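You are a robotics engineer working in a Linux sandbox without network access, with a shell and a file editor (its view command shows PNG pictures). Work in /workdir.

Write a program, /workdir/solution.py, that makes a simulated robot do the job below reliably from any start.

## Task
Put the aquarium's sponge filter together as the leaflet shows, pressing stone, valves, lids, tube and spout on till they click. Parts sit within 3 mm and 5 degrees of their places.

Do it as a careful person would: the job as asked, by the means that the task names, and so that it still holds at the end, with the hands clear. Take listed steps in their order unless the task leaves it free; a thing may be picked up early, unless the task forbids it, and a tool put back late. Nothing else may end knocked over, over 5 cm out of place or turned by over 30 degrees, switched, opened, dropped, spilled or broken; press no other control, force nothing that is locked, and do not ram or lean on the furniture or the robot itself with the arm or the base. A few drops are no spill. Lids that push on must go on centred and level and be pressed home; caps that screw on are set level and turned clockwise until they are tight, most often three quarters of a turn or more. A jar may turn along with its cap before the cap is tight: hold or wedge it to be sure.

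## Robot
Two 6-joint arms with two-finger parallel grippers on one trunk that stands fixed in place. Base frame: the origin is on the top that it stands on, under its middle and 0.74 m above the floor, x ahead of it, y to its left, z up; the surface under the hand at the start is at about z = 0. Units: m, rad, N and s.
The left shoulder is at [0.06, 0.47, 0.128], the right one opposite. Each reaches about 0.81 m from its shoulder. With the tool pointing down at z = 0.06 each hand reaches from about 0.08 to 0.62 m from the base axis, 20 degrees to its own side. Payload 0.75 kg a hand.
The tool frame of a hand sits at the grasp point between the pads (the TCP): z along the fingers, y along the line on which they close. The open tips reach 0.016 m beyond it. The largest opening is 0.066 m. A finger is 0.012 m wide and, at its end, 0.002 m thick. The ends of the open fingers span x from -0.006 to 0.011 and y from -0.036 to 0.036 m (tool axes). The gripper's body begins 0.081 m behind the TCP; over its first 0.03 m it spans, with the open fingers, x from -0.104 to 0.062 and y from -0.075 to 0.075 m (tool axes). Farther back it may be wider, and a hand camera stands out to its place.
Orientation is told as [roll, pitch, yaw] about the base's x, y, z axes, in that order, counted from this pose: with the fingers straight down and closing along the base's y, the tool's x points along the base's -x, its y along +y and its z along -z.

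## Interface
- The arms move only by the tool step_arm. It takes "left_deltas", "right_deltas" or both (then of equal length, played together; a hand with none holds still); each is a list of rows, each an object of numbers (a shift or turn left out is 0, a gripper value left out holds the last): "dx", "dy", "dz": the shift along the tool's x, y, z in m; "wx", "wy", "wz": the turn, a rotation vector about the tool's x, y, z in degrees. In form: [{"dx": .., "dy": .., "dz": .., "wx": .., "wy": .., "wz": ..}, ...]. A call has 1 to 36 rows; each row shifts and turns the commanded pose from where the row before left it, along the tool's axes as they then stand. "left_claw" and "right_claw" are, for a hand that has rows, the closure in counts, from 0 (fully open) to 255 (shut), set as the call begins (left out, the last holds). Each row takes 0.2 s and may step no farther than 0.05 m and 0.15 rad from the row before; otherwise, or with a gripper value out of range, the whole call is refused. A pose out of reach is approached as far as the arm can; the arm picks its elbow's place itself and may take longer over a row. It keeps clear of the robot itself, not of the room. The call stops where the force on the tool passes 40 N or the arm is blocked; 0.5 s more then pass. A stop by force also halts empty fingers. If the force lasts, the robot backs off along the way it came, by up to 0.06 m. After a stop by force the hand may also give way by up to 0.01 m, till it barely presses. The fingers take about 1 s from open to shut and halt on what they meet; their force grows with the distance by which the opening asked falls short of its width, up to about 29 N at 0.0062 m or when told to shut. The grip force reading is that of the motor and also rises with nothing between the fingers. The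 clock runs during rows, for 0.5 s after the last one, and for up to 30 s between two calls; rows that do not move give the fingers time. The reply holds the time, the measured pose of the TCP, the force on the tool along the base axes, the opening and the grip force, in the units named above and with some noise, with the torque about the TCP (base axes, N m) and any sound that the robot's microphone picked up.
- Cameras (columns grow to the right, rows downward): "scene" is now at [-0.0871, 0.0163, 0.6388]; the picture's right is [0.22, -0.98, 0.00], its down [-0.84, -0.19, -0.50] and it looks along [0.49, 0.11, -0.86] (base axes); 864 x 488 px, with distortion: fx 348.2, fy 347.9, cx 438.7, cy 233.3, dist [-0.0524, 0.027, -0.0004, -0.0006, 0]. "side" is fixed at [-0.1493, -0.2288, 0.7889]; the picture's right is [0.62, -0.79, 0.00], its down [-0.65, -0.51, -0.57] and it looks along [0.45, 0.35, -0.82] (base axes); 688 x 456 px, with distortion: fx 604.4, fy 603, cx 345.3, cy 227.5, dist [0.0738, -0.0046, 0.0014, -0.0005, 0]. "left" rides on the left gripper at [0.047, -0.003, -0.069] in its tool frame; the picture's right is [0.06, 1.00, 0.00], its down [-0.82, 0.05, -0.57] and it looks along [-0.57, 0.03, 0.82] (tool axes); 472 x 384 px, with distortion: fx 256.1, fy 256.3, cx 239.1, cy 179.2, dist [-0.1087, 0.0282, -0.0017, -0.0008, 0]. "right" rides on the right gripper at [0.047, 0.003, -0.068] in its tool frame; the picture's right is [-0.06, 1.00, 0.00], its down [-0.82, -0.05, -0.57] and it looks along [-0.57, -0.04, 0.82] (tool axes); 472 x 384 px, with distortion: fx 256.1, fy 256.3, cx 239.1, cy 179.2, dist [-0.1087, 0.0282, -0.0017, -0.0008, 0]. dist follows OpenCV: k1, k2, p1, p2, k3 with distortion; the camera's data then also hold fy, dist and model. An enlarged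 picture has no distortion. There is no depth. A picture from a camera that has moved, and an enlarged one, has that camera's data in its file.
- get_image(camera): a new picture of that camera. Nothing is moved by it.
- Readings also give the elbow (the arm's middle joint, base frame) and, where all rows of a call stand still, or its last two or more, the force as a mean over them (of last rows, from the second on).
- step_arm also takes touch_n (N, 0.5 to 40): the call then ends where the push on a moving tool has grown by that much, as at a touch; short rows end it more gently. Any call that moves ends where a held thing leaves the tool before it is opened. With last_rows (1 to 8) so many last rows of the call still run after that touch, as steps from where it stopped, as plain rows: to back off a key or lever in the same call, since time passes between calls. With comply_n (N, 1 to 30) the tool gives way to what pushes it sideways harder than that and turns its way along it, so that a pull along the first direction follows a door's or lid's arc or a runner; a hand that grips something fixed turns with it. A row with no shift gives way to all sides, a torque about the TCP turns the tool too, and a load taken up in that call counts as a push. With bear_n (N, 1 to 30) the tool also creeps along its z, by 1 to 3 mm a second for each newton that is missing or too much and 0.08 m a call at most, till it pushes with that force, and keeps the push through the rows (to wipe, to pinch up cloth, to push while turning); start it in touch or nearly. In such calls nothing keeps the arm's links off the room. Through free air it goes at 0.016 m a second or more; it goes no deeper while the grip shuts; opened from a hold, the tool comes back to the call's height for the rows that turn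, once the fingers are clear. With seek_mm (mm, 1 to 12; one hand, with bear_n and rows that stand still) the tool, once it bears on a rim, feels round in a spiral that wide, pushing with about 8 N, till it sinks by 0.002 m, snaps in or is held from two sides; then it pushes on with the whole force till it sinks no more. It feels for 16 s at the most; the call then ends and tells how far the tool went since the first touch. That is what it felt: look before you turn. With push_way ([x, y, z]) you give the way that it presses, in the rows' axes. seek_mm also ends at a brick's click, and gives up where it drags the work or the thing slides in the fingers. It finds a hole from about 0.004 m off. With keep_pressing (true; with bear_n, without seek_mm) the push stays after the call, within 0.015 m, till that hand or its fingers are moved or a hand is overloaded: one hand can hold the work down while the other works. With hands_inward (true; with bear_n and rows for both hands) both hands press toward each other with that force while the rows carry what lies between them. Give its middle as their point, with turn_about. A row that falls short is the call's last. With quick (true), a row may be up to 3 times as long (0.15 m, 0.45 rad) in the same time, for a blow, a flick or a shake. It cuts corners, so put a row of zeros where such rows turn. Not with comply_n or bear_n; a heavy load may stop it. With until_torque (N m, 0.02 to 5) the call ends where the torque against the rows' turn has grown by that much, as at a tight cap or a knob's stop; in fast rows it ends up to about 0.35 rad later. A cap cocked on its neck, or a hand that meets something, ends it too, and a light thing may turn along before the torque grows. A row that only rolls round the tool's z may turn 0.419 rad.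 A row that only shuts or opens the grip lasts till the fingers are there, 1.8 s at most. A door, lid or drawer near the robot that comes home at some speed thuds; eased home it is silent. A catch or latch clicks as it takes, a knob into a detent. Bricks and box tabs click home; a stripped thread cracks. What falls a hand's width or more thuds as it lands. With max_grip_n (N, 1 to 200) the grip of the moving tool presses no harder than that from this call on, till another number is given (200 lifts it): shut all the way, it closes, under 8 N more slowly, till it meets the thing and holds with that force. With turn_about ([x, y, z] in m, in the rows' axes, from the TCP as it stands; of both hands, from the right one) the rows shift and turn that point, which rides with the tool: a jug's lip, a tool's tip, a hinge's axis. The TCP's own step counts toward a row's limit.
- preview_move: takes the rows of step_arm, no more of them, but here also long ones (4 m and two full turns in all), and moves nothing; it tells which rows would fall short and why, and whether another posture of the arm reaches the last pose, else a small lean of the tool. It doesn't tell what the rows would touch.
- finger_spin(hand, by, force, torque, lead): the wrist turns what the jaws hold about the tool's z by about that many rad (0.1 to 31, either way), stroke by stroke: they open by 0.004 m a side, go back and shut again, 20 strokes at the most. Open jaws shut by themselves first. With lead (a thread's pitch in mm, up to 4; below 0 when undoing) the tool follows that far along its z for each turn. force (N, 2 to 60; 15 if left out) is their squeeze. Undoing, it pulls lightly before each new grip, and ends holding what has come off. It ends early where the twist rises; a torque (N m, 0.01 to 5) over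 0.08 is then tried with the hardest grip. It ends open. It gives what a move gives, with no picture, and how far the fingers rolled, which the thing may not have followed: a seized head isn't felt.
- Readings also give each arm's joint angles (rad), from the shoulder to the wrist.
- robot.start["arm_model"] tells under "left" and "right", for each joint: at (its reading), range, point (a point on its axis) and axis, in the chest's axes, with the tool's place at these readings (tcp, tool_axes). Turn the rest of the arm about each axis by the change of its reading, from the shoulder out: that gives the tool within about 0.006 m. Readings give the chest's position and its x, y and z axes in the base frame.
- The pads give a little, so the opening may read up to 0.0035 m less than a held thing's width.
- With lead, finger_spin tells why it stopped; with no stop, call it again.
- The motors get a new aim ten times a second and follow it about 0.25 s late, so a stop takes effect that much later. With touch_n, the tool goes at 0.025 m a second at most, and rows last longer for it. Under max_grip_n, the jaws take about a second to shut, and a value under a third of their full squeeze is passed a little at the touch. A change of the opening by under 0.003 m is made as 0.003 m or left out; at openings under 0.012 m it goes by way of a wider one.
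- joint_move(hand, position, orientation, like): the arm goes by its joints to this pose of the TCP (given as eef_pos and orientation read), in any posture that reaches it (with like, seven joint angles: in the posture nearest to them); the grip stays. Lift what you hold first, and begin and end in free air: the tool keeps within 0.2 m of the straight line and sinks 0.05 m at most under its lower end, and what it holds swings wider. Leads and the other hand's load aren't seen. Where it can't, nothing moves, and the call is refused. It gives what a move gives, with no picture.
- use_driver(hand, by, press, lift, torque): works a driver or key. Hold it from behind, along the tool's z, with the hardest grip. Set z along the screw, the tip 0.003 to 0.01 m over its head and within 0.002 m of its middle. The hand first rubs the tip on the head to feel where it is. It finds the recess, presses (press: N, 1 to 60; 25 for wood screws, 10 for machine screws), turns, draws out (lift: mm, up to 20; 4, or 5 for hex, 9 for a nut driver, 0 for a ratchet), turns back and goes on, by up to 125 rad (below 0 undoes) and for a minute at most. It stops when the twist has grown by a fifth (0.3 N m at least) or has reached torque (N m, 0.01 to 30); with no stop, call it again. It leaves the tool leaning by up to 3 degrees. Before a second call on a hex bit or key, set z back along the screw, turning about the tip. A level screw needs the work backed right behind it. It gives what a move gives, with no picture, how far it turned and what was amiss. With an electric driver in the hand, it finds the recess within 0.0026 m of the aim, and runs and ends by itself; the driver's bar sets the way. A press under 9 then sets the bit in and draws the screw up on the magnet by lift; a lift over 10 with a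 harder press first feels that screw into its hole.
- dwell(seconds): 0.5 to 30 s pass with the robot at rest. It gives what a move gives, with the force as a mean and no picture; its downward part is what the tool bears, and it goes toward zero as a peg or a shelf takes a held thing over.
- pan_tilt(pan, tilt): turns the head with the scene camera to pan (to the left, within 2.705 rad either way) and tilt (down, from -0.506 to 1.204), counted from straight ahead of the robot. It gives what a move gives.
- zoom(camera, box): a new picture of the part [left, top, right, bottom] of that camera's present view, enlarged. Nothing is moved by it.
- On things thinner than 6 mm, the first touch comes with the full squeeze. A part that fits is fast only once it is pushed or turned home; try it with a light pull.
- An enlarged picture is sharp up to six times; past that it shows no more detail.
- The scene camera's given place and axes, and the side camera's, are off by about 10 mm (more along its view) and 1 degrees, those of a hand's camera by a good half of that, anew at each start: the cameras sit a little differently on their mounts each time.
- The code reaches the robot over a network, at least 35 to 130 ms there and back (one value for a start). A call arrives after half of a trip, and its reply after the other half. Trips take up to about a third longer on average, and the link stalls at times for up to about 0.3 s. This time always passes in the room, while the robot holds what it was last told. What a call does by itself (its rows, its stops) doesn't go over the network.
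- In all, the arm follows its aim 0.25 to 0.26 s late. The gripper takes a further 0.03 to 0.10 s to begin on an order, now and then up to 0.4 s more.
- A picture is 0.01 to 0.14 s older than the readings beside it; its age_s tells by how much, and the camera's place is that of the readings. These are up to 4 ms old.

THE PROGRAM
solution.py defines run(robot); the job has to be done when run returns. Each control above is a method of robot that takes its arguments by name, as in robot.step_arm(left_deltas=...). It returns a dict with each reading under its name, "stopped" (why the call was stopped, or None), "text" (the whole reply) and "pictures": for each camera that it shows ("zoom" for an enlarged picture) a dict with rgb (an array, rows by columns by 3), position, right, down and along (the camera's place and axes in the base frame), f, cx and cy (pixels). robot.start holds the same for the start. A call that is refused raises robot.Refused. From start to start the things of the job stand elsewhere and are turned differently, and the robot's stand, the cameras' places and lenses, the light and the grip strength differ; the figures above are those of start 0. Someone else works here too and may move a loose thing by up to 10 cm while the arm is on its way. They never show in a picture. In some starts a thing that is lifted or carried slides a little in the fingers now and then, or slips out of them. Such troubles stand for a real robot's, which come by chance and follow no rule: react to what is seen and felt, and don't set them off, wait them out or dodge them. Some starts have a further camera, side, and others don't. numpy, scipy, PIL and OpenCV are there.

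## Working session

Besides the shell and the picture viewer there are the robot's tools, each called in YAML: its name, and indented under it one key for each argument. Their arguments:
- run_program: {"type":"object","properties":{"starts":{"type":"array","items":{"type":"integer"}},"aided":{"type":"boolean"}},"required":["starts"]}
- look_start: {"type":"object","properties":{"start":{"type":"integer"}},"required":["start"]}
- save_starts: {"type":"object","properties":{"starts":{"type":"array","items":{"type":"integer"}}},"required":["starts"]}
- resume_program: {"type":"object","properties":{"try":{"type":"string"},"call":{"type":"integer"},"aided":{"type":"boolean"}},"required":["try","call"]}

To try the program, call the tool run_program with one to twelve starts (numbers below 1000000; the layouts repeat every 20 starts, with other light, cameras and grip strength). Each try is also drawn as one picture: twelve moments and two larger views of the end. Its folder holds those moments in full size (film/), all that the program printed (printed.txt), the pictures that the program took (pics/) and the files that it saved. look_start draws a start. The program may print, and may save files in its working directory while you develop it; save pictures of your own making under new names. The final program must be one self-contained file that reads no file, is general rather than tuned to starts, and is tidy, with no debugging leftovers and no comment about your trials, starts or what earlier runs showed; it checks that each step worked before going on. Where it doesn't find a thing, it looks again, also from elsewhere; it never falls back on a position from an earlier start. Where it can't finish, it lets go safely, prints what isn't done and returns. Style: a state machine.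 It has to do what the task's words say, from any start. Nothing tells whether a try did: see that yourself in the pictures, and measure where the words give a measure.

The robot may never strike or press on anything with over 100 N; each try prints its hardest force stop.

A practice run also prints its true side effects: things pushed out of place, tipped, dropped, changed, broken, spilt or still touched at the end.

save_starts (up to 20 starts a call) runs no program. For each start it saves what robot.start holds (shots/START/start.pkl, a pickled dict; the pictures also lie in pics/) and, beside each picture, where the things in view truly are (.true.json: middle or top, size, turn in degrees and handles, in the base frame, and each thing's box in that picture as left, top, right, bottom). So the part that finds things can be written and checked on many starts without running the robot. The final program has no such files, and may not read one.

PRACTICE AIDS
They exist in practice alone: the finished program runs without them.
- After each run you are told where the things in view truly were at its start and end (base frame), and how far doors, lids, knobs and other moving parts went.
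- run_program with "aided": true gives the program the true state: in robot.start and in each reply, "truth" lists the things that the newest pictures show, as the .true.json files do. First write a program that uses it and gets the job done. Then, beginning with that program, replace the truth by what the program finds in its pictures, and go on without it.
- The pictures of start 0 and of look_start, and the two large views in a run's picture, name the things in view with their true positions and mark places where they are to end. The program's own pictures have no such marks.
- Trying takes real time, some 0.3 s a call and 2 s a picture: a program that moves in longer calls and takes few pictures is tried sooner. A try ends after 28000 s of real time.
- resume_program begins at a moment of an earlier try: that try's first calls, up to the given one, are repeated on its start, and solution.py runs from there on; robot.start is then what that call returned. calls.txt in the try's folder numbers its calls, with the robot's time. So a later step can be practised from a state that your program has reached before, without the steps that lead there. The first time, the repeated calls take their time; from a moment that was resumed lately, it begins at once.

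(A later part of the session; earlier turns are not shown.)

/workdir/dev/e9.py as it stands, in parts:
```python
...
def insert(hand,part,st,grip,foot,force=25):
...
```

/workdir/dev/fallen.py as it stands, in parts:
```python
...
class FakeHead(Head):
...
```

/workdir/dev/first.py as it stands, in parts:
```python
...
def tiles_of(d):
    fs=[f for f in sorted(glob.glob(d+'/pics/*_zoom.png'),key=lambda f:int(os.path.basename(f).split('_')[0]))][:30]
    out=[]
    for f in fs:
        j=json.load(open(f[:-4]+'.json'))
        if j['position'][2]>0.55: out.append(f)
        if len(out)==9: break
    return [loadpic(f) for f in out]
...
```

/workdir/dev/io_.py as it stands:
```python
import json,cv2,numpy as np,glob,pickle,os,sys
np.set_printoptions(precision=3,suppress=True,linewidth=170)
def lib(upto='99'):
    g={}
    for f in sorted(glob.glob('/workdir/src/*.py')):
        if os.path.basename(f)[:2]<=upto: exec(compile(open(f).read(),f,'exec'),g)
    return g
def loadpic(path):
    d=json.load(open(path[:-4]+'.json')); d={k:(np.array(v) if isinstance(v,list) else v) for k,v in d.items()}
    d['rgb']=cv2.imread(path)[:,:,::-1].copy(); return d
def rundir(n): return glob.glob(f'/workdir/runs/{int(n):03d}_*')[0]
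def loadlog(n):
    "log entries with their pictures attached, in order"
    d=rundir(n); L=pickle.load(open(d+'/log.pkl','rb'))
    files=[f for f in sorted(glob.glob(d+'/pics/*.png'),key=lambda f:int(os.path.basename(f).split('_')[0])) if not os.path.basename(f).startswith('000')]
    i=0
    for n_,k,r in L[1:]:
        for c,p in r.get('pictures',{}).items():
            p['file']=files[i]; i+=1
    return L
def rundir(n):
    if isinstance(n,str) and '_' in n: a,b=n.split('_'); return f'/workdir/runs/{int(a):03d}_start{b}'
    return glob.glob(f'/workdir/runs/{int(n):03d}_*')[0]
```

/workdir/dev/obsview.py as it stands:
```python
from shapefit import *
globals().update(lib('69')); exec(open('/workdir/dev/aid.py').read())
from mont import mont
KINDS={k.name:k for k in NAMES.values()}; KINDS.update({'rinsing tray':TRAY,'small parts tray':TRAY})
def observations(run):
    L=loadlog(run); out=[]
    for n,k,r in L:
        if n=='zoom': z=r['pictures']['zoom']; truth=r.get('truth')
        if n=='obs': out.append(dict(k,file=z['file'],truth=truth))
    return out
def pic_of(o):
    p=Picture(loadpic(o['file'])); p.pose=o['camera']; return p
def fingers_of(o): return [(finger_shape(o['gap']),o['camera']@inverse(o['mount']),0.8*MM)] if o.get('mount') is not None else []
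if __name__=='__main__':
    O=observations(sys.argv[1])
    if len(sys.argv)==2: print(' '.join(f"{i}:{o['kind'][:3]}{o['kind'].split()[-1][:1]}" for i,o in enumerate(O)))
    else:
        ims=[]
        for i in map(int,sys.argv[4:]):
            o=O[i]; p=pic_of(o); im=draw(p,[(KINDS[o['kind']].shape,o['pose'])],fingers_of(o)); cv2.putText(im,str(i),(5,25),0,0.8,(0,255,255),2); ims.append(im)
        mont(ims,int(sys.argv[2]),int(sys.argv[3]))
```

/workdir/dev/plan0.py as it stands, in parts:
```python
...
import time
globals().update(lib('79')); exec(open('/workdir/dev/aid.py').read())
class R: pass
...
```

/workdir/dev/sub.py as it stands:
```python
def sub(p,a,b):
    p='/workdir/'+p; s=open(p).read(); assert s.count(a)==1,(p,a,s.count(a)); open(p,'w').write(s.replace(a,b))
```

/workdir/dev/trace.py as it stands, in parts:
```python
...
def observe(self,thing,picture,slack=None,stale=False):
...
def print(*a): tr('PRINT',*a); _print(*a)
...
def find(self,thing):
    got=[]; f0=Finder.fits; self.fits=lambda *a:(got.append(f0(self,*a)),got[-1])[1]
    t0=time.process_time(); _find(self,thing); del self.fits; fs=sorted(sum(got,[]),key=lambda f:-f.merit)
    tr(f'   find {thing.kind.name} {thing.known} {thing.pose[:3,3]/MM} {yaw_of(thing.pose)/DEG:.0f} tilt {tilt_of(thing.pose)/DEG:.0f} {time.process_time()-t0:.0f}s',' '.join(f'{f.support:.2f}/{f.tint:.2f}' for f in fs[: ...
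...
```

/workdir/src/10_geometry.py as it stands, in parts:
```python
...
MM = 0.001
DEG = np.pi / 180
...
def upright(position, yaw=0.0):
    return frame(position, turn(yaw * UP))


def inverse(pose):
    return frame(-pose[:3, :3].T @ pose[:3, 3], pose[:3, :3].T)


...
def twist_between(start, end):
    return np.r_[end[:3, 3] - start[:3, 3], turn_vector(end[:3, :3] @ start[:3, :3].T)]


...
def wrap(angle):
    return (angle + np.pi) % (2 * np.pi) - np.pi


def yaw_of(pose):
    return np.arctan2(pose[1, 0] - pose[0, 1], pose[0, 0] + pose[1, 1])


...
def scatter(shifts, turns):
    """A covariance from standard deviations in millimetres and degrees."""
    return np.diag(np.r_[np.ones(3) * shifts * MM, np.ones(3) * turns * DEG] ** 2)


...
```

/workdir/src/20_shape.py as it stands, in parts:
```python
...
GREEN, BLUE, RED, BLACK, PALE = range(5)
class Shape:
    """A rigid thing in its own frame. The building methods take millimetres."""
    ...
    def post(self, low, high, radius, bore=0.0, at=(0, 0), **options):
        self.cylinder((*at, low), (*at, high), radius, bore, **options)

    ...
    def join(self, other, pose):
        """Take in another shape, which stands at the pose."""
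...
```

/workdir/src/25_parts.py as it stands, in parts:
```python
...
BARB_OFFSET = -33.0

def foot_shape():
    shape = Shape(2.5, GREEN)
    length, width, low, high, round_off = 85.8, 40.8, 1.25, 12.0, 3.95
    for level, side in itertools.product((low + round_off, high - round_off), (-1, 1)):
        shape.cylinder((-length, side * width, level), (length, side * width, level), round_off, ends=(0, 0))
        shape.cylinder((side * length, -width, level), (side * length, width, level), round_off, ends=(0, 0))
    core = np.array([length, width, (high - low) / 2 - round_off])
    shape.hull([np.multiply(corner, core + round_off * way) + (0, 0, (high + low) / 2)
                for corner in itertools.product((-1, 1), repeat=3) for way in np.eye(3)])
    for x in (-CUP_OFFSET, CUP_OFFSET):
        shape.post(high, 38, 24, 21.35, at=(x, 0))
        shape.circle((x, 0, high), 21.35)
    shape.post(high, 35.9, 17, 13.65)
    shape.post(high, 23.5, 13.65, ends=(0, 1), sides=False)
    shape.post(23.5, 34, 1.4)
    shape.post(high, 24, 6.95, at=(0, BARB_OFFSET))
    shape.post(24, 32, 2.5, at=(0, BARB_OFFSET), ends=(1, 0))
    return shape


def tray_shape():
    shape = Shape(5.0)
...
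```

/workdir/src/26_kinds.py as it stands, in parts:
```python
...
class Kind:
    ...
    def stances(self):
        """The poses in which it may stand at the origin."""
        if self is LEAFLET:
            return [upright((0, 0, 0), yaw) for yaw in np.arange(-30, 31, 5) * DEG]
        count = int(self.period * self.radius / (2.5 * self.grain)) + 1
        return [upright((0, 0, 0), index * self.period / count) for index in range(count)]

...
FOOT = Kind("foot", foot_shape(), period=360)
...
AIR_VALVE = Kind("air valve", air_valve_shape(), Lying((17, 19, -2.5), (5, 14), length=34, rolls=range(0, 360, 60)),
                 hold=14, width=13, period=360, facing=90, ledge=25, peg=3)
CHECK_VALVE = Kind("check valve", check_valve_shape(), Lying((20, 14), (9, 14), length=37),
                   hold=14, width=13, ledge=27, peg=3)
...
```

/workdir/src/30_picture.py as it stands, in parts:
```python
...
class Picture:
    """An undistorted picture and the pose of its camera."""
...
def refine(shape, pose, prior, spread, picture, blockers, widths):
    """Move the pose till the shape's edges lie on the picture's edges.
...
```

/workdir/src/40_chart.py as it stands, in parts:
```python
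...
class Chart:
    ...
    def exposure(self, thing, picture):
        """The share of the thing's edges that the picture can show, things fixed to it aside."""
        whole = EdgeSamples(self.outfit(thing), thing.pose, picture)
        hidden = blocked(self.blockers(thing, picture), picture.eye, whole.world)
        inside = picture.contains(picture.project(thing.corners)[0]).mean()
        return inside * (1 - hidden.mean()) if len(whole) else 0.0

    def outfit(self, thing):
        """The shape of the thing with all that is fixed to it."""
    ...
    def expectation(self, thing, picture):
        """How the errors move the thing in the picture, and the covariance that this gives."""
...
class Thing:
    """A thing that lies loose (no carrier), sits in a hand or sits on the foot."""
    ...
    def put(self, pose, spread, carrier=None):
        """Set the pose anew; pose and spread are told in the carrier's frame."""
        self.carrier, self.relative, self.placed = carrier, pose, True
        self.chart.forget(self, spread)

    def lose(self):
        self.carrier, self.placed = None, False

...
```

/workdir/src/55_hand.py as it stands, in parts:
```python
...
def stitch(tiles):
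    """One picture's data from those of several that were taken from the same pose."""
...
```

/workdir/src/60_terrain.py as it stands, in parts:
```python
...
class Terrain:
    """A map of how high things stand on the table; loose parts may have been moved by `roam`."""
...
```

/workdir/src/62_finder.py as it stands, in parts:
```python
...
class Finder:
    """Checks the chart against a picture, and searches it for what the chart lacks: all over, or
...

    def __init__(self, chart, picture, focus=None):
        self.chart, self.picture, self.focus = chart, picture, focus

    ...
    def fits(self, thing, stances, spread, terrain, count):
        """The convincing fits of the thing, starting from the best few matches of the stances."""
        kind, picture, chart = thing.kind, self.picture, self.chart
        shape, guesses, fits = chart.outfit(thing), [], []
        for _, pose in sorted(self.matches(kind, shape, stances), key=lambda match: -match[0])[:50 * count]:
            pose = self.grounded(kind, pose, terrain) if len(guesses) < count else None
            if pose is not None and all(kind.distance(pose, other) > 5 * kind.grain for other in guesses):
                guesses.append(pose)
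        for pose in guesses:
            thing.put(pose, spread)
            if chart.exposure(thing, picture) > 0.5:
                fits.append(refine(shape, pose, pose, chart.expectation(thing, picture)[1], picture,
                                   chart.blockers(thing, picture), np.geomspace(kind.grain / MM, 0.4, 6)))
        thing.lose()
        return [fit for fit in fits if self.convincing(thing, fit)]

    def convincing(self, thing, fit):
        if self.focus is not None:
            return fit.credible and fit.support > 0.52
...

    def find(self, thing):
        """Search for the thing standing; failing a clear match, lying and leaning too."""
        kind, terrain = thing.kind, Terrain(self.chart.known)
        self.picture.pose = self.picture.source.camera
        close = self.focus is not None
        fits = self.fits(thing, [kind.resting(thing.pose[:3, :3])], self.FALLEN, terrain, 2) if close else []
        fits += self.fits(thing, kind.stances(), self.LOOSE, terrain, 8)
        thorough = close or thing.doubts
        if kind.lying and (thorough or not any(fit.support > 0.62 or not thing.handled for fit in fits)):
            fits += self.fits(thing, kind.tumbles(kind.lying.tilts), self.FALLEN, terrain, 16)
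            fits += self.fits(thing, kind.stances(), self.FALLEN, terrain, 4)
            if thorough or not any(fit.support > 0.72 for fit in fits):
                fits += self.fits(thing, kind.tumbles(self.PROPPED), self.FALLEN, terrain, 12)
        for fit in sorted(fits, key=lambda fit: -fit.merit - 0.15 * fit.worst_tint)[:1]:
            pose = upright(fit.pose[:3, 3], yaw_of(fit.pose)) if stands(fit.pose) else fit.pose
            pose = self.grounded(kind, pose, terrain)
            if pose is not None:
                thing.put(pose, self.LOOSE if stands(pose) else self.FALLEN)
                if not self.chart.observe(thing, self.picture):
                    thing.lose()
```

View /tmp/m.png

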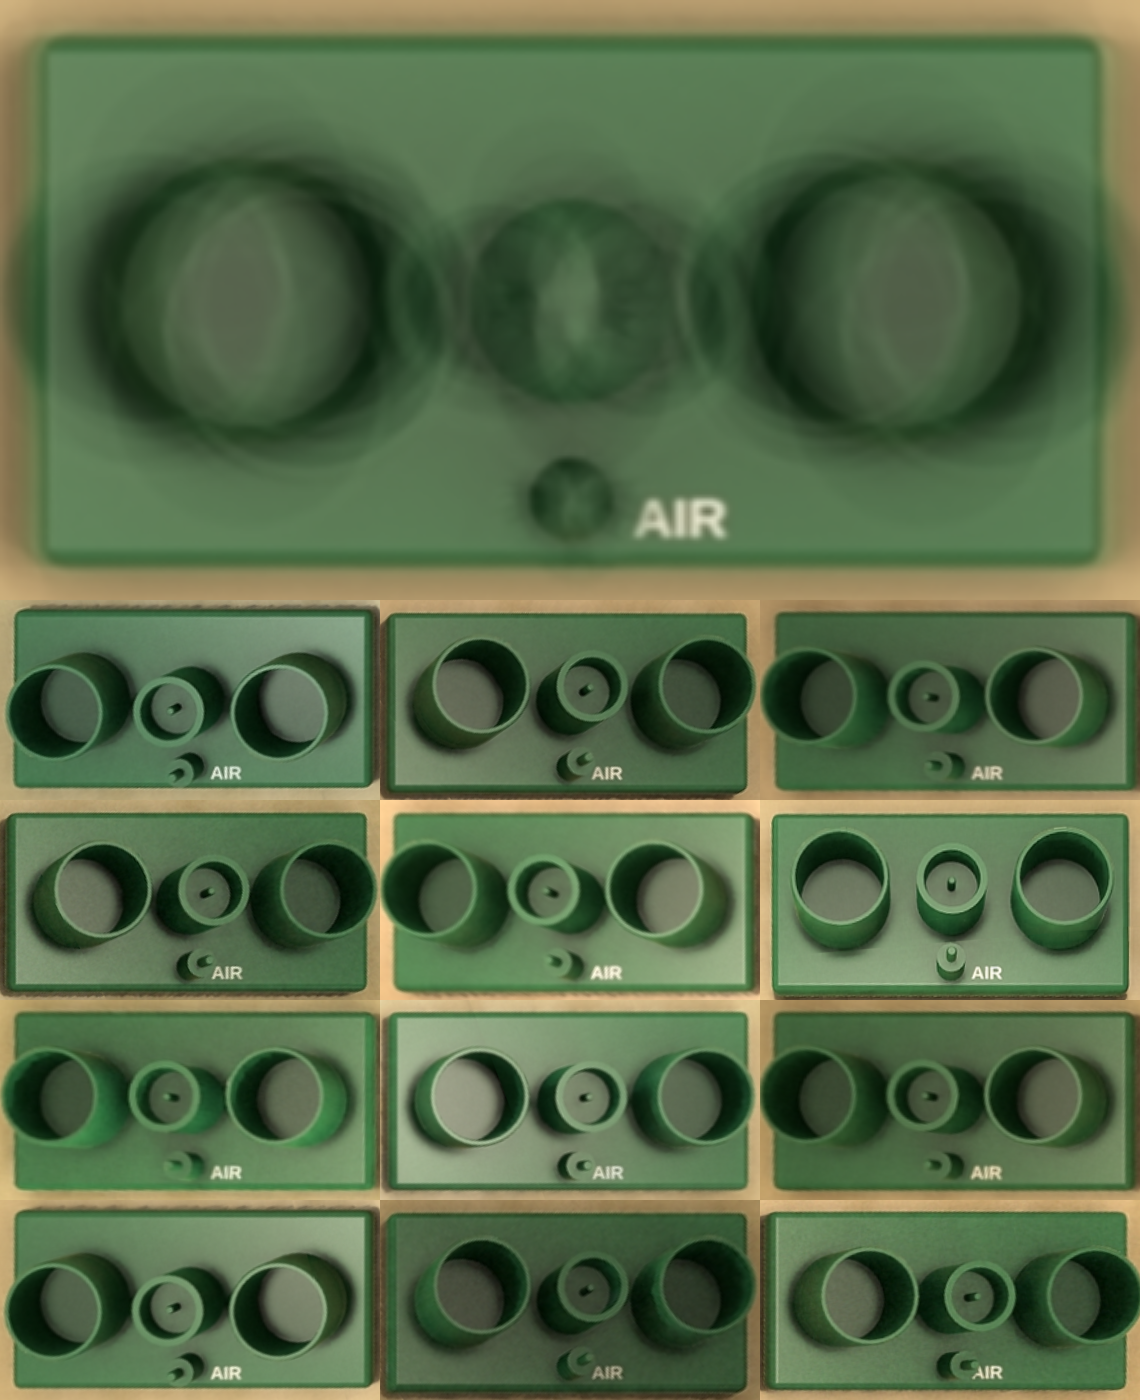

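```bash
cd /workdir; grep -n "^RING\|^UP\|^TOOL_DOWN\|^def " src/10_geometry.py; python3 - <<'EOF'
import sys; sys.path.insert(0,'/workdir/dev')
from sub import sub
sub('src/25_parts.py','''def foot_shape():
''','''def barb_shape():
    shape = Shape(2.5, GREEN)
    shape.post(12, 24, 6.95, at=(0, BARB_OFFSET))
    shape.post(24, 32, 2.5, at=(0, BARB_OFFSET), ends=(1, 0))
    return shape


def foot_shape():
''')
sub('src/25_parts.py','''    shape = Shape(2.5, GREEN)
    length, width,''','''    shape = barb_shape()
    length, width,''')
sub('src/25_parts.py','''    shape.post(high, 24, 6.95, at=(0, BARB_OFFSET))
    shape.post(24, 32, 2.5, at=(0, BARB_OFFSET), ends=(1, 0))
    return shape


def tray''','''    return shape


def tray''')
sub('src/62_finder.py','''        for pose in guesses:
            thing.put(pose, spread)
            if chart.exposure(thing, picture) > 0.5:
                fits.append(refine(shape, pose, pose, chart.expectation(thing, picture)[1], picture,
                                   chart.blockers(thing, picture), np.geomspace(kind.grain / MM, 0.4, 6)))
        thing.lose()
''','''        for pose in guesses:
            thing.put(pose, spread)
            if chart.exposure(thing, picture) > 0.5:
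                setting = chart.expectation(thing, picture)[1], picture, chart.blockers(thing, picture)
                fits.append(refine(shape, pose, pose, *setting, np.geomspace(kind.grain / MM, 0.4, 6)))
                if kind is FOOT:
                    twin = fits[-1].pose @ self.HALF_TURN
                    fits.append(refine(shape, twin, twin, *setting, (1.0, 0.6, 0.4)))
        thing.lose()
''')
sub('src/62_finder.py','''
    def __init__(self, chart, picture, focus=None):''','''    HALF_TURN = upright((0, 0, 0), np.pi)

    def __init__(self, chart, picture, focus=None):''')
sub('src/62_finder.py','''                if not self.chart.observe(thing, self.picture):
                    thing.lose()''','''                if not self.chart.observe(thing, self.picture):
                    thing.lose()
                elif kind is FOOT:
                    thing.relative = max(thing.pose, thing.pose @ self.HALF_TURN,
                                         key=functools.partial(self.barb_evidence, thing))

    def barb_evidence(self, foot, pose):
        """How far the picture bears out the barb and its valves, by which alone the foot's sides differ."""
        marks = barb_shape()
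        for rider in self.chart.things:
            if rider.carrier is foot and rider.kind in (AIR_VALVE, CHECK_VALVE):
                marks.join(rider.kind.shape, rider.relative)
        self.picture.pose = self.picture.source.camera
        blockers = [(self.chart.outfit(foot), pose, -0.3 * MM)]
        fit = refine(marks, pose, pose, scatter(0.4, 0.3), self.picture, blockers, (0.6, 0.4, 0.3))
        return (fit.support - 0.3) * fit.count''')
EOF
sed -n 1,25p src/62_finder.py; cat dev/shove.py; cat dev/refind.py
```

```text
21:UP = np.array([0.0, 0.0, 1.0])
22:TOOL_DOWN = np.diag([-1.0, 1.0, -1.0])
23:RING = np.array([(np.cos(angle), np.sin(angle), 0.0) for angle in np.arange(12) * np.pi / 6])
30:def turn(vector):
34:def turn_vector(matrix):
38:def frame(position=(0, 0, 0), axes=None):
46:def upright(position, yaw=0.0):
50:def inverse(pose):
54:def carry(pose, points):
58:def nudged(pose, twist):
63:def twist_between(start, end):
67:def unit(vectors):
71:def wrap(angle):
75:def yaw_of(pose):
79:def tilt_of(pose):
83:def stands(pose):
87:def shortest_turn(start, end):
93:def lever(arm):
100:def both(axes):
105:def scatter(shifts, turns):
110:def raised(pose, height):
114:def swung(pose, axes, pivot):
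119:def across(axis):


# ---------------------------------------------------------------------------
# Finding things in a picture of the table
# ---------------------------------------------------------------------------

class Finder:
    """Checks the chart against a picture, and searches it for what the chart lacks: all over, or
    in a close view only about its `focus`."""

    PITCH = 70 * MM
    LOOSE = scatter((12, 12, 0.5), (0.3, 0.3, 8))
    FALLEN = scatter((12, 12, 3), 8)
    PROPPED = np.array([30, 55, 125]) * DEG   # tilts of a part that leans on something
    MISFIT = scatter((1, 1, 6), (2, 2, 12))   # how a part that is not home may sit on its seat
    HALF_TURN = upright((0, 0, 0), np.pi)

    def __init__(self, chart, picture, focus=None):
        self.chart, self.picture, self.focus = chart, picture, focus

    def verify(self, things):
        """Strike off those of the things that are plainly no longer where the chart has them."""
        for thing in things:
            if thing.known and self.chart.exposure(thing, self.picture) > 0.6:
                if not self.chart.observe(thing, self.picture, scatter((2, 2, 0.2), (0.2, 0.2, 2)), stale=True):
# the chart's foot is shifted while a part is carried: to the program that is as if someone had moved the foot
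SHOVED=set(); _pick3=Worker.pick; RNG=[]
def pick(self,part,grip):
    _pick3(self,part,grip)
    if not RNG: RNG.append(np.random.default_rng(int(abs(ROBOT.start['left_eef_pos'][0])*1e4)))
    if JOB.plan.spot is None and part not in SHOVED:
        SHOVED.add(part); a=RNG[0].uniform(0,6.28); d=RNG[0].choice([0.01,0.02,0.04,0.07,0.1])
        JOB.foot.relative=nudged(JOB.foot.relative,np.r_[d*np.cos(a),d*np.sin(a),0,0,0,RNG[0].normal()*0.1]); tr('PRINT shoved',part.kind.name,d,round(a/DEG))
Worker.pick=pick
"refind.py RUN kind t0 t1: the finder on the logged head panoramas and close views between two robot times"
from fallen import *
def views(run,t0,t1):
    L=loadlog(run); zs=[]; t=0; last=None; out=[]
    for i,(n,k,r) in enumerate(L):
        t=r.get('t',t)
        if n=='zoom': zs.append(r['pictures']['zoom']); truth=r.get('truth')
        if n=='obs' and t0<=t<=t1:
            nxt=L[i+1][0]
            if k['side']=='scene' and nxt!='obs': out.append(('head',t,zs[-9:],k,truth))
            if k['state']=='examine' and nxt=='zoom' and (L[i+2][0]!='obs' or L[i+2][1]['kind']==sys.argv[2]): out.append(('close',t,[L[i+1][2]['pictures']['zoom']],k,truth))
    return out
if __name__=='__main__':
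    kind=KINDS[sys.argv[2]]; ims=[]
    for what,t,tiles,k,truth in views(sys.argv[1],float(sys.argv[3]),float(sys.argv[4])):
        chart=Chart(); p=Picture(stitch([loadpic(z['file']) for z in tiles]) if what=='head' else loadpic(tiles[0]['file']))
        p.pose=k['camera']; p.source=FakeHead(chart,p.pose); p.source.own_blockers=lambda:fingers_of(k)
        for n,P in k['others']+[(k['kind'],k['post'])]:
            if n!=kind.name or (stands(P) and P[2,3]>0.008): Thing(chart,KINDS[n]).put(P,scatter(1,1))
        th=Thing(chart,kind); F=Finder(chart,p,None if what=='head' else p.on_level(p.size/2,0.02)); got=[]; f0=F.fits
        F.fits=lambda *a:(got.append(f0(*a)),got[-1])[1]
        t0=time.time(); F.find(th)
        print(what,f"t={t:.0f} {th.known} {(th.middle/MM).round()} tilt {tilt_of(th.pose)/DEG:.0f} {time.time()-t0:.0f}s",' | '.join(' '.join(f"{f.support:.2f}/{f.tint:.2f}@{np.linalg.norm(carry(f.pose,kind.middle)-th.middle)/MM:.0f},{tilt_of(f.pose)/DEG:.0f}" for f in sorted(g,key=lambda f:-f.merit)[:3]) for g in got),flush=True)
        p.pose=p.source.camera; im=draw(p,[(kind.shape,th.pose)])
        if what=='head':
            u=p.project(th.middle)[0].astype(int); h=130; im=cv2.copyMakeBorder(im,h,h,h,h,0)[u[1]:u[1]+2*h,u[0]:u[0]+2*h]
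        ims.append(cv2.resize(im,(320,280)))
    mont(ims,5,320)
```

```bash
cd /workdir/dev; cat > feet2.py <<'EOF'
"feet2.py RUN...: re-find the foot, with its riders, in each head panorama"
from fallen import *
import gc; cv2.setNumThreads(1)
def views(run):
    L=loadlog(run); zs=[]; out=[]
    for i,(n,k,r) in enumerate(L):
        if n=='zoom': zs.append(r['pictures']['zoom'])
        if n=='obs' and k['side']=='scene' and L[i+1][0]!='obs': out.append((zs[-9:],k))
    return out
for run in sys.argv[1:]:
  for tiles,k in views(run):
    chart=Chart(); p=Picture(stitch([loadpic(z['file']) for z in tiles])); p.pose=k['camera']; p.source=FakeHead(chart,p.pose)
    all_=k['others']+[(k['kind'],k['post'])]; F0=[P for n,P in all_ if n=='foot']
    if not F0: continue
    F0=F0[0]; foot=Thing(chart,FOOT); riders=0
    for n,P in all_:
        if n=='foot': continue
        rel=inverse(F0)@P
        if abs(rel[0,3])<0.06 and abs(rel[1,3])<0.04 and rel[2,3]>0.008: Thing(chart,KINDS[n]).put(rel,scatter(0.5,0.4),foot); riders+=1
        else: Thing(chart,KINDS[n]).put(P,scatter(1,1))
    F=Finder(chart,p); s0=F.spots; F.spots=lambda kind:[s for s in s0(kind) if np.linalg.norm(s-F0[:3,3])<0.06]
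    F.find(foot); err=twist_between(F0,foot.pose)
    print(run,riders,foot.known,(err[:3]/MM).round(1),round(wrap(yaw_of(foot.pose)-yaw_of(F0))/DEG,1),[round(F.barb_evidence(foot,P),1) for P in (F0,F0@F.HALF_TURN)],flush=True)
    del F,p,chart,foot; gc.collect()
EOF
export OMP_NUM_THREADS=1 OPENBLAS_NUM_THREADS=1; (timeout 560 python3 feet2.py 24_60 24_64 23_53 > /tmp/a.out 2>&1 &  timeout 560 python3 feet2.py 22_57 24_70 24_62 > /tmp/b.out 2>&1; wait); cat /tmp/a.out /tmp/b.out | sed 's/np.float64//g'
```

```text
24_60 0 True [-0.2 -0.3 -0. ] 0.0 [(22.1), (-8.4)]
24_60 1 True [-0.4 -0.3  0. ] 0.0 [(22.5), (-8.3)]
24_60 2 True [-0.7 -0.4  0. ] -0.0 [(90.9), (-42.1)]
24_60 3 True [-0.5 -0.3  0.1] -0.0 [(162.0), (-66.5)]
24_60 4 True [-0.7 -0.5  0.3] -0.0 [(155.2), (-64.6)]
24_60 5 True [-1.1 -0.5  0.4] -0.1 [(154.5), (-53.2)]
24_60 6 True [-1.1 -0.6  0.4] -0.0 [(147.8), (-60.2)]
24_60 6 True [-0.9 -0.6  0.4] -0.0 [(146.2), (-65.5)]
24_60 7 True [-0.8 -0.8  0.4] -0.2 [(132.6), (-57.8)]
24_60 8 True [-0.9 -0.9  0.5] -0.1 [(120.7), (-41.9)]
24_60 8 True [-1.  -0.9  0.5] -0.1 [(111.9), (-41.2)]
24_60 9 True [-0.9 -0.8  0.4] -0.1 [(130.3), (-29.0)]
24_60 10 True [-0.9 -0.9  0.4] -0.1 [(127.2), (-35.9)]
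24_60 10 True [-0.9 -0.9  0.4] -0.1 [(126.3), (-29.5)]
24_60 11 True [-1.  -0.9  0.4] -0.1 [(114.7), (-36.7)]
24_64 0 True [ 0.2 -0.  -0. ] 0.0 [(21.2), (-8.6)]
24_64 1 True [ 0.1 -0.  -0.1] 0.0 [(17.2), (-9.5)]
24_64 2 True [ 0.   0.  -0.1] 0.1 [(75.8), (-29.5)]
24_64 3 True [-0.  0. -0.] 0.1 [(137.1), (-26.7)]
24_64 4 True [-0.5  0.  -0.1] 0.1 [(134.0), (-45.2)]
24_64 5 True [-1.1 -0.1 -0.1] 0.1 [(130.1), (-22.0)]
24_64 6 True [-0.9  0.  -0.1] 0.1 [(126.8), (-24.7)]
24_64 6 True [-0.9 -0.  -0.1] 0.2 [(129.4), (-35.5)]
24_64 6 True [-0.8  0.  -0.1] 0.2 [(130.1), (-35.5)]
24_64 7 True [-0.4 -0.  -0.1] 0.1 [(134.1), (-13.0)]
24_64 8 True [-0.6 -0.  -0.1] 0.1 [(133.1), (-15.6)]
24_64 8 True [-0.5 -0.  -0.1] 0.1 [(134.0), (-17.5)]
24_64 9 True [-0.5 -0.  -0.1] 0.1 [(134.9), (-21.5)]
24_64 10 True [-0.6  0.1 -0.1] 0.0 [-0.0, (-24.2)]
24_64 10 True [-0.6  0.1 -0.1] 0.0 [-0.0, (-19.8)]
24_64 11 True [-0.7  0.2 -0.1] 0.0 [-0.0, (-13.0)]
23_53 0 True [-0.2 -0.2 -0. ] -0.0 [(18.8), (-9.8)]
23_53 0 True [-0.3 -0.3 -0. ] -0.0 [(18.4), (-10.3)]
23_53 1 True [-0.4 -0.2  0. ] -0.0 [(18.1), (-9.9)]
23_53 1 True [-0.4 -0.2  0. ] -0.0 [(17.9), (-10.3)]
23_53 1 True [-0.7 -0.2  0.1] 0.0 [(17.4), (-11.2)]
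23_53 1 True [-0.5 -0.1  0.1] 0.0 [(18.3), (-9.4)]
23_53 1 True [-0.5 -0.1  0.1] 0.0 [(18.0), (-9.5)]
23_53 1 True [-0.5 -0.1  0.1] 0.0 [(18.4), (-10.2)]
23_53 1 True [-0.5 -0.1  0.1] 0.0 [(18.4), (-10.6)]
23_53 1 True [-0.5 -0.1  0.1] 0.0 [(18.5), (-9.7)]
23_53 2 True [-0.6 -0.1  0. ] 0.0 [(18.6), (-11.7)]
23_53 2 True [-0.6 -0.1  0. ] 0.0 [(18.5), (-8.9)]
23_53 3 True [-0.3 -0.   0.1] 0.0 [(18.7), (-8.8)]
23_53 3 True [-0.4  0.   0.1] 0.0 [(18.7), (-11.0)]
23_53 4 True [-0.8 -0.1  0.1] 0.0 [(16.5), (-9.2)]
23_53 4 True [-0.8 -0.1  0.1] 0.0 [(17.2), (-8.6)]
23_53 4 True [-0.8 -0.   0.1] 0.0 [(17.5), (-8.9)]
23_53 5 True [-1.  0.  0.] -0.0 [(15.5), (-8.8)]
23_53 5 True [-1.  0.  0.] -0.0 [(15.6), (-8.3)]
23_53 6 True [-1.   0.1  0.1] 0.0 [(16.2), (2.9)]
23_53 6 True [-0.9  0.1  0.1] -0.0 [(15.9), (3.0)]
23_53 6 True [-0.9  0.1  0.1] -0.0 [(16.3), (2.8)]
23_53 6 True [-0.9  0.1  0.1] -0.0 [(17.0), (2.6)]
23_53 7 True [-1.1  0.2  0.1] -0.0 [(13.8), (0.4)]
23_53 7 False [-10.9  47.7   0. ] -175.2 [(15.7), (2.7)]
22_57 0 True [ 0.2 -0.5  0. ] 0.0 [(17.4), (-9.8)]
22_57 1 True [ 0.2 -0.2  0. ] 0.0 [(18.4), (-8.6)]
22_57 2 True [ 0.3 -0.1 -0. ] -0.0 [(83.5), (-40.5)]
22_57 3 True [ 0.3 -0.1 -0. ] 0.0 [(110.5), (-77.5)]
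22_57 3 True [ 0.4 -0.1 -0.1] -0.0 [(110.9), (-73.3)]
22_57 4 True [ 0.6 -0.1 -0.2] -0.0 [(108.2), (-79.2)]
22_57 5 True [ 0.1  0.3 -0.1] 0.1 [(163.7), (-76.4)]
22_57 6 True [ 0.1  0.3 -0.2] 0.1 [(155.8), (-75.9)]
22_57 6 True [ 0.1  0.3 -0.2] 0.1 [(157.1), (-64.5)]
22_57 7 True [-0.1  0.2 -0. ] 0.1 [(162.2), (-72.5)]
22_57 8 True [-0.2  0.2 -0.1] 0.1 [(162.9), (-55.1)]
22_57 8 True [-0.2  0.1 -0.1] 0.1 [(160.7), (-56.2)]
22_57 9 True [-0.3  0.1  0. ] 0.1 [(166.7), (-31.8)]
22_57 10 True [-0.3 -0.1  0. ] 0.1 [(164.4), (-28.6)]
22_57 10 True [-0.3 -0.   0. ] 0.1 [(165.6), (-30.5)]
22_57 11 True [-0.3  0.   0.1] 0.1 [(162.5), (-29.3)]
24_70 0 True [ 0.   0.4 -0. ] -0.0 [(20.5), (-9.4)]
24_70 1 True [ 0.1  0.3 -0.1] 0.0 [(16.8), (-8.4)]
24_70 2 True [ 0.   0.2 -0.1] 0.0 [(76.8), (-39.7)]
24_70 3 True [ 0.1  0.2 -0.1] 0.0 [(133.5), (-35.8)]
24_70 4 True [-0.1  0.4 -0.2] 0.0 [(126.1), (-36.2)]
24_70 4 True [-0.1  0.4 -0.2] -0.0 [(130.6), (-24.8)]
24_70 5 True [-0.5  0.2 -0.1] 0.0 [(131.7), (-35.0)]
24_70 6 True [-0.6  0.2 -0.1] -0.0 [(128.6), (-35.3)]
24_70 7 True [-0.4  0.  -0.1] 0.0 [(131.2), (-36.6)]
24_70 8 True [-0.4  0.1 -0.2] -0.0 [(129.2), (-40.9)]
24_70 8 True [-0.2  0.1 -0.2] 0.1 [(130.4), (-41.3)]
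24_70 9 True [-0.4  0.1 -0. ] -0.0 [(134.2), (-36.5)]
24_70 9 True [-0.4  0.1 -0. ] 0.0 [(133.8), (-41.3)]
24_70 10 True [-0.7  0.1  0.1] -0.0 [-0.0, (-37.5)]
24_70 10 True [-0.7  0.1  0.1] -0.0 [-0.0, (-28.7)]
24_70 11 True [-0.7  0.1  0.2] 180.0 [-0.0, (-12.5)]
24_62 0 True [-0.4 -0.1 -0. ] -0.0 [(25.5), (-8.9)]
24_62 1 True [-0.4 -0.1 -0. ] 0.0 [(25.3), (-9.6)]
24_62 2 True [-0.2 -0.1 -0.1] -0.0 [(101.5), (-49.2)]
24_62 3 True [-0.3 -0.1 -0. ] -0.0 [(177.7), (-75.4)]
24_62 4 True [-0.2 -0.2 -0. ] -0.1 [(173.6), (-69.9)]
24_62 5 True [-0.3 -0.1  0. ] -0.1 [(174.5), (-78.9)]
24_62 6 True [-0.5  0.1  0. ] -0.2 [(176.9), (-76.9)]
24_62 7 True [-0.8 -0.   0.1] -0.2 [(175.3), (-77.4)]
24_62 7 True [-0.8 -0.   0.1] -0.2 [(174.2), (-75.3)]
24_62 8 True [-0.8  0.   0.1] -0.2 [(177.3), (-73.8)]
24_62 9 True [-0.8 -0.2  0.1] -0.3 [(170.0), (-72.8)]
24_62 9 True [-0.7 -0.2  0.1] -0.3 [(170.1), (-70.9)]
24_62 10 True [-0.7 -0.2  0.1] -0.3 [(173.0), -0.0]
24_62 10 True [-0.7 -0.1  0.2] -0.3 [(168.3), -0.0]
24_62 11 True [-0.6 -0.1  0.1] -0.3 [(154.1), -0.0]
```

```bash
cd /workdir; python3 - <<'EOF'
s=open('src/62_finder.py').read()
i=s.index("                elif kind is FOOT:\n                    thing.relative")
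s=s[:i]
s=s.replace("        for fit in sorted(fits, key=lambda fit: -fit.merit - 0.15 * fit.worst_tint)[:1]:","        for fit in sorted(fits, key=functools.partial(self.rank, thing))[-1:]:")
s=s.replace('''    def find(self, thing):''','''    def rank(self, thing, fit):
        """The fit's merit, with more weight on the details by which a thing's sides differ."""
        rank = fit.merit + 0.15 * fit.worst_tint
        if thing.kind is FOOT:
            barb = refine(barb_shape(), fit.pose, fit.pose, scatter(0.4, 0.3), self.picture,
                          [(self.chart.outfit(thing), fit.pose, -0.3 * MM)], (0.6, 0.4, 0.3))
            rank += 0.005 * barb.count * (barb.support - 0.3)
        return rank

    def find(self, thing):''')
open('src/62_finder.py','w').write(s)
s=open('dev/feet2.py').read()
s=s.replace("    F.find(foot);","    got=[]; r0=F.rank; F.rank=lambda t,f:(got.append((r0(t,f),abs(wrap(yaw_of(f.pose)-yaw_of(F0)))>1)),got[-1][0])[1]\n    F.find(foot);")
s=s.replace("[round(F.barb_evidence(foot,P),1) for P in (F0,F0@F.HALF_TURN)]","[round(max([r for r,fl in got if fl==w],default=0),2) for w in (False,True)]")
open('dev/feet2.py','w').write(s)
EOF
tail -32 src/62_finder.py; cd dev; export OMP_NUM_THREADS=1 OPENBLAS_NUM_THREADS=1; (timeout 540 python3 feet2.py 24_60 24_64 24_61 24_63 > /tmp/a.out 2>&1 &  timeout 540 python3 feet2.py 22_57 24_70 24_62 24_65 > /tmp/b.out 2>&1; wait); cat /tmp/a.out /tmp/b.out | sed 's/np.float64//g' | awk '{print $1,$2,$3,$(NF-2),$(NF-1),$NF}' | paste - - - 
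```

```text
        doubts = sum(np.linalg.norm(carry(fit.pose, thing.kind.middle) - place) < 15 * MM for place in thing.doubts)
        return fit.credible and fit.tint > 0.5 and fit.support > 0.52 + 0.1 * doubts

    def rank(self, thing, fit):
        """The fit's merit, with more weight on the details by which a thing's sides differ."""
        rank = fit.merit + 0.15 * fit.worst_tint
        if thing.kind is FOOT:
            barb = refine(barb_shape(), fit.pose, fit.pose, scatter(0.4, 0.3), self.picture,
                          [(self.chart.outfit(thing), fit.pose, -0.3 * MM)], (0.6, 0.4, 0.3))
            rank += 0.005 * barb.count * (barb.support - 0.3)
        return rank

    def find(self, thing):
        """Search for the thing standing; failing a clear match, lying and leaning too."""
        kind, terrain = thing.kind, Terrain(self.chart.known)
        self.picture.pose = self.picture.source.camera
        close = self.focus is not None
        fits = self.fits(thing, [kind.resting(thing.pose[:3, :3])], self.FALLEN, terrain, 2) if close else []
        fits += self.fits(thing, kind.stances(), self.LOOSE, terrain, 8)
        thorough = close or thing.doubts
        if kind.lying and (thorough or not any(fit.support > 0.62 or not thing.handled for fit in fits)):
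            fits += self.fits(thing, kind.tumbles(kind.lying.tilts), self.FALLEN, terrain, 16)
            fits += self.fits(thing, kind.stances(), self.FALLEN, terrain, 4)
            if thorough or not any(fit.support > 0.72 for fit in fits):
                fits += self.fits(thing, kind.tumbles(self.PROPPED), self.FALLEN, terrain, 12)
        for fit in sorted(fits, key=functools.partial(self.rank, thing))[-1:]:
            pose = upright(fit.pose[:3, 3], yaw_of(fit.pose)) if stands(fit.pose) else fit.pose
            pose = self.grounded(kind, pose, terrain)
            if pose is not None:
                thing.put(pose, self.LOOSE if stands(pose) else self.FALLEN)
                if not self.chart.observe(thing, self.picture):
                    thing.lose()
24_60 0 True 0.0 [(1.3), (1.1)]	24_60 1 True 0.0 [(1.28), (1.08)]	24_60 2 True -0.0 [(1.12), (0.78)]
24_60 3 True -0.0 [(1.14), (0.72)]	24_60 4 True -0.0 [(1.11), (0.72)]	24_60 5 True -0.1 [(1.14), (0.79)]
24_60 6 True -0.0 [(1.14), 0]	24_60 6 True -0.0 [(1.16), 0]	24_60 7 True -0.2 [(1.19), (0.86)]
24_60 8 True -0.1 [(1.19), 0]	24_60 8 True -0.1 [(1.17), 0]	24_60 9 True -0.1 [(1.19), 0]
24_60 10 True -0.1 [(1.21), 0]	24_60 10 True -0.1 [(1.2), 0]	24_60 11 True -0.1 [(1.17), 0]
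24_64 0 True 0.0 [(1.32), (1.12)]	24_64 1 True 0.0 [(1.28), (1.11)]	24_64 2 True 0.1 [(1.1), (0.86)]
24_64 3 True 0.1 [(1.1), (0.79)]	24_64 4 True 0.1 [(1.08), (0.67)]	24_64 5 True 0.1 [(1.05), (0.75)]
24_64 6 True 0.1 [(1.1), 0]	24_64 6 True 0.2 [(1.09), 0]	24_64 6 True 0.2 [(1.09), 0]
24_64 7 True 0.1 [(1.1), (0.85)]	24_64 8 True 0.1 [(1.21), 0]	24_64 8 True 0.1 [(1.21), 0]
24_64 9 True 0.1 [(1.17), 0]	24_64 10 True 0.0 [(1.17), 0]	24_64 10 True 0.0 [(1.17), 0]
24_64 11 True 0.0 [(1.19), 0]	24_61 0 True 0.0 [(1.29), (1.08)]	24_61 1 True -0.0 [(1.27), (1.07)]
24_61 2 True -0.1 [(1.14), (0.83)]	24_61 3 True -0.1 [(1.14), (0.76)]	24_61 4 True 0.0 [(1.09), (0.69)]
24_61 5 True -0.0 [(1.07), (0.7)]	24_61 6 True -0.0 [(1.13), 0]	24_61 6 True -0.0 [(1.12), 0]
24_61 7 True -0.0 [(1.16), (0.84)]	24_61 8 True -0.0 [(1.19), 0]	24_61 8 True -0.0 [(1.19), 0]
24_61 9 True -0.3 [(1.19), 0]	24_61 10 True -0.3 [(1.18), 0]	24_61 10 True -0.3 [(1.18), 0]
24_61 11 True -0.2 [(1.16), 0]	24_63 0 True 0.0 [(1.28), (1.05)]	24_63 1 True 0.0 [(1.26), (1.03)]
24_63 2 True 0.0 [(1.11), (0.81)]	24_63 3 True -0.0 [(1.11), (0.76)]	24_63 4 True -0.1 [(1.05), (0.7)]
24_63 4 True -0.1 [(1.03), 0]	24_63 5 True -0.1 [(1.07), (0.71)]	22_57 0 True -0.0 [(0.91), (0.84)]
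22_57 1 True 0.0 [(1.29), (1.1)]	22_57 2 True -0.0 [(1.16), (0.81)]	22_57 3 True 0.0 [(1.16), (0.71)]
22_57 3 True -0.0 [(1.16), (0.71)]	22_57 4 True -0.0 [(1.12), (0.66)]	22_57 5 True 0.1 [(1.1), (0.82)]
22_57 6 True 0.1 [(1.13), 0]	22_57 6 True 0.1 [(1.13), 0]	22_57 7 True 0.1 [(1.15), (0.89)]
22_57 8 True 0.1 [(1.15), 0]	22_57 8 True 0.1 [(1.14), 0]	22_57 9 True 0.1 [(1.17), 0]
22_57 10 True 0.1 [(1.18), 0]	22_57 10 True 0.1 [(1.17), 0]	22_57 11 True 0.1 [(1.12), 0]
24_70 0 True -0.0 [(1.37), (1.17)]	24_70 1 True 0.0 [(1.33), (1.16)]	24_70 2 True 0.0 [(1.17), (0.88)]
24_70 3 True 0.0 [(1.15), (0.82)]	24_70 4 True 0.0 [(1.07), (0.71)]	24_70 4 True -0.0 [(1.08), (0.72)]
24_70 5 True 0.0 [(1.03), (0.75)]	24_70 6 True -0.0 [(1.14), 0]	24_70 7 True 0.0 [(1.15), (0.84)]
24_70 8 True -0.0 [(1.19), 0]	24_70 8 True 0.1 [(1.19), 0]	24_70 9 True -0.0 [(1.2), 0]
24_70 9 True 0.0 [(1.2), 0]	24_70 10 True -0.0 [(1.18), 0]	24_70 10 True -0.0 [(1.19), 0]
24_70 11 True -0.0 [(1.2), 0]	24_62 0 True -0.0 [(1.36), (1.13)]	24_62 1 True 0.0 [(1.34), (1.12)]
24_62 2 True -0.0 [(1.15), (0.87)]	24_62 3 True -0.0 [(1.17), (0.84)]	24_62 4 True -0.1 [(1.11), (0.75)]
24_62 5 True -0.1 [(1.09), (0.76)]	24_62 6 True -0.2 [(1.2), 0]	24_62 7 True -0.2 [(1.21), (0.84)]
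24_62 7 True -0.2 [(1.2), (0.85)]	24_62 8 True -0.2 [(1.24), 0]	24_62 9 True -0.3 [(1.22), 0]
24_62 9 True -0.3 [(1.21), 0]	24_62 10 True -0.3 [(1.21), 0]	24_62 10 True -0.3 [(1.21), (0.84)]
24_62 11 True -0.3 [(1.16), 0]	24_65 0 True 0.0 [(1.36), (1.12)]	24_65 1 True -0.0 [(1.34), (1.09)]
24_65 2 True 0.0 [(1.16), (0.91)]	24_65 3 True 0.0 [(1.14), (0.82)]	24_65 4 True 0.0 [(1.11), (0.75)]
24_65 5 True 0.1 [(1.1), (0.84)]		
```

```bash
cd /workdir/dev; cat > feet3.py <<'EOF'
from first import *
import gc; cv2.setNumThreads(1)
def truth(n):
    t=json.load(open(f'/workdir/shots/{n%20}/pics/000_scene.true.json'))
    t=t if isinstance(t,list) else t.get('things',t)
    return [x for x in t if 'foot' in x['name']][0]
ds=sorted(glob.glob('/tmp/feet/*.pkl'))
for f in ds[int(sys.argv[1])::2]:
    d='/workdir/runs/'+os.path.basename(f)[:-4]; T=truth(int(d.split('start')[1]))
    chart=Chart(); p=Picture(stitch(tiles_of(d))); p.source=FakeHead(chart,p.pose); foot=Thing(chart,FOOT)
    F=Finder(chart,p); s0=F.spots; F.spots=lambda kind:[s for s in s0(kind) if np.linalg.norm(s-T['centre'])<0.075]
    fits=F.fits(foot,FOOT.stances(),F.LOOSE,Terrain([]),8); out=[]
    for sp,w in ((0.4,(0.6,0.4,0.3)),(1.0,(1.0,0.6,0.4)),(1.5,(1.5,1.0,0.6,0.4))):
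        r=[[0],[0]]
        for fit in fits:
            b=refine(barb_shape(),fit.pose,fit.pose,scatter(sp,0.3),p,[(FOOT.shape,fit.pose,-0.3*MM)],w)
            r[int(abs(wrap(yaw_of(fit.pose)-T['yaw']*DEG))>1)].append(fit.merit+0.15*fit.worst_tint+0.005*b.count*(b.support-0.3))
        out.append(round(float(max(r[0])-max(r[1])),2))
    print(os.path.basename(d),round(float(max(f.support for f in fits)),2),out,flush=True); del F,p; gc.collect()
EOF
export OMP_NUM_THREADS=1 OPENBLAS_NUM_THREADS=1; (timeout 540 python3 feet3.py 0 > /tmp/a.out 2>&1 &  timeout 540 python3 feet3.py 1 > /tmp/b.out 2>&1; wait); cat /tmp/a.out /tmp/b.out | sort | paste - -
```

```text
018_start47 0.78 [0.2, 0.16, 0.16]	018_start48 0.78 [0.22, 0.2, 0.18]
018_start49 0.73 [0.21, 0.21, 0.19]	018_start50 0.79 [0.21, 0.21, 0.21]
019_start51 0.79 [0.19, 0.17, 0.17]	019_start52 0.81 [0.2, 0.18, 0.18]
020_start49 0.74 [0.22, 0.22, 0.19]	020_start53 0.82 [0.17, 0.16, 0.16]
021_start49 0.74 [0.23, 0.23, 0.19]	021_start53 0.82 [0.17, 0.15, 0.15]
021_start54 0.8 [0.19, 0.19, 0.16]	021_start55 0.77 [0.2, 0.2, 0.2]
022_start47 0.78 [0.22, 0.17, 0.17]	022_start49 0.74 [0.22, 0.22, 0.19]
022_start56 0.76 [0.22, 0.22, 0.22]	022_start57 0.61 [0.09, 0.11, 0.12]
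023_start53 0.82 [0.18, 0.16, 0.15]	023_start55 0.76 [0.21, 0.21, 0.21]
023_start58 0.8 [0.19, 0.19, 0.19]	023_start59 0.85 [0.18, 0.17, 0.16]
024_start60 0.64 [0.09, 0.13, 0.11]	024_start61 0.78 [0.21, 0.2, 0.19]
024_start62 0.81 [0.23, 0.22, 0.21]	024_start63 0.71 [0.24, 0.22, 0.21]
024_start64 0.64 [0.16, 0.16, 0.16]	024_start65 0.68 [0.18, 0.15, 0.13]
024_start66 0.8 [0.25, 0.19, 0.18]	024_start70 0.86 [0.19, 0.19, 0.18]
025_start67 0.79 [0.23, 0.18, 0.17]	025_start68 0.76 [0.2, 0.2, 0.16]
026_start109 0.82 [0.24, 0.24, 0.21]	026_start111 0.82 [0.13, 0.12, 0.12]
026_start112 0.67 [0.12, 0.11, 0.12]	026_start113 0.81 [0.17, 0.14, 0.14]
026_start114 0.74 [0.19, 0.17, 0.16]	026_start115 0.8 [0.21, 0.21, 0.18]
026_start116 0.77 [0.22, 0.2, 0.19]	026_start117 0.77 [0.19, 0.19, 0.19]
026_start118 0.76 [0.18, 0.18, 0.18]	026_start119 0.82 [0.18, 0.18, 0.16]
```

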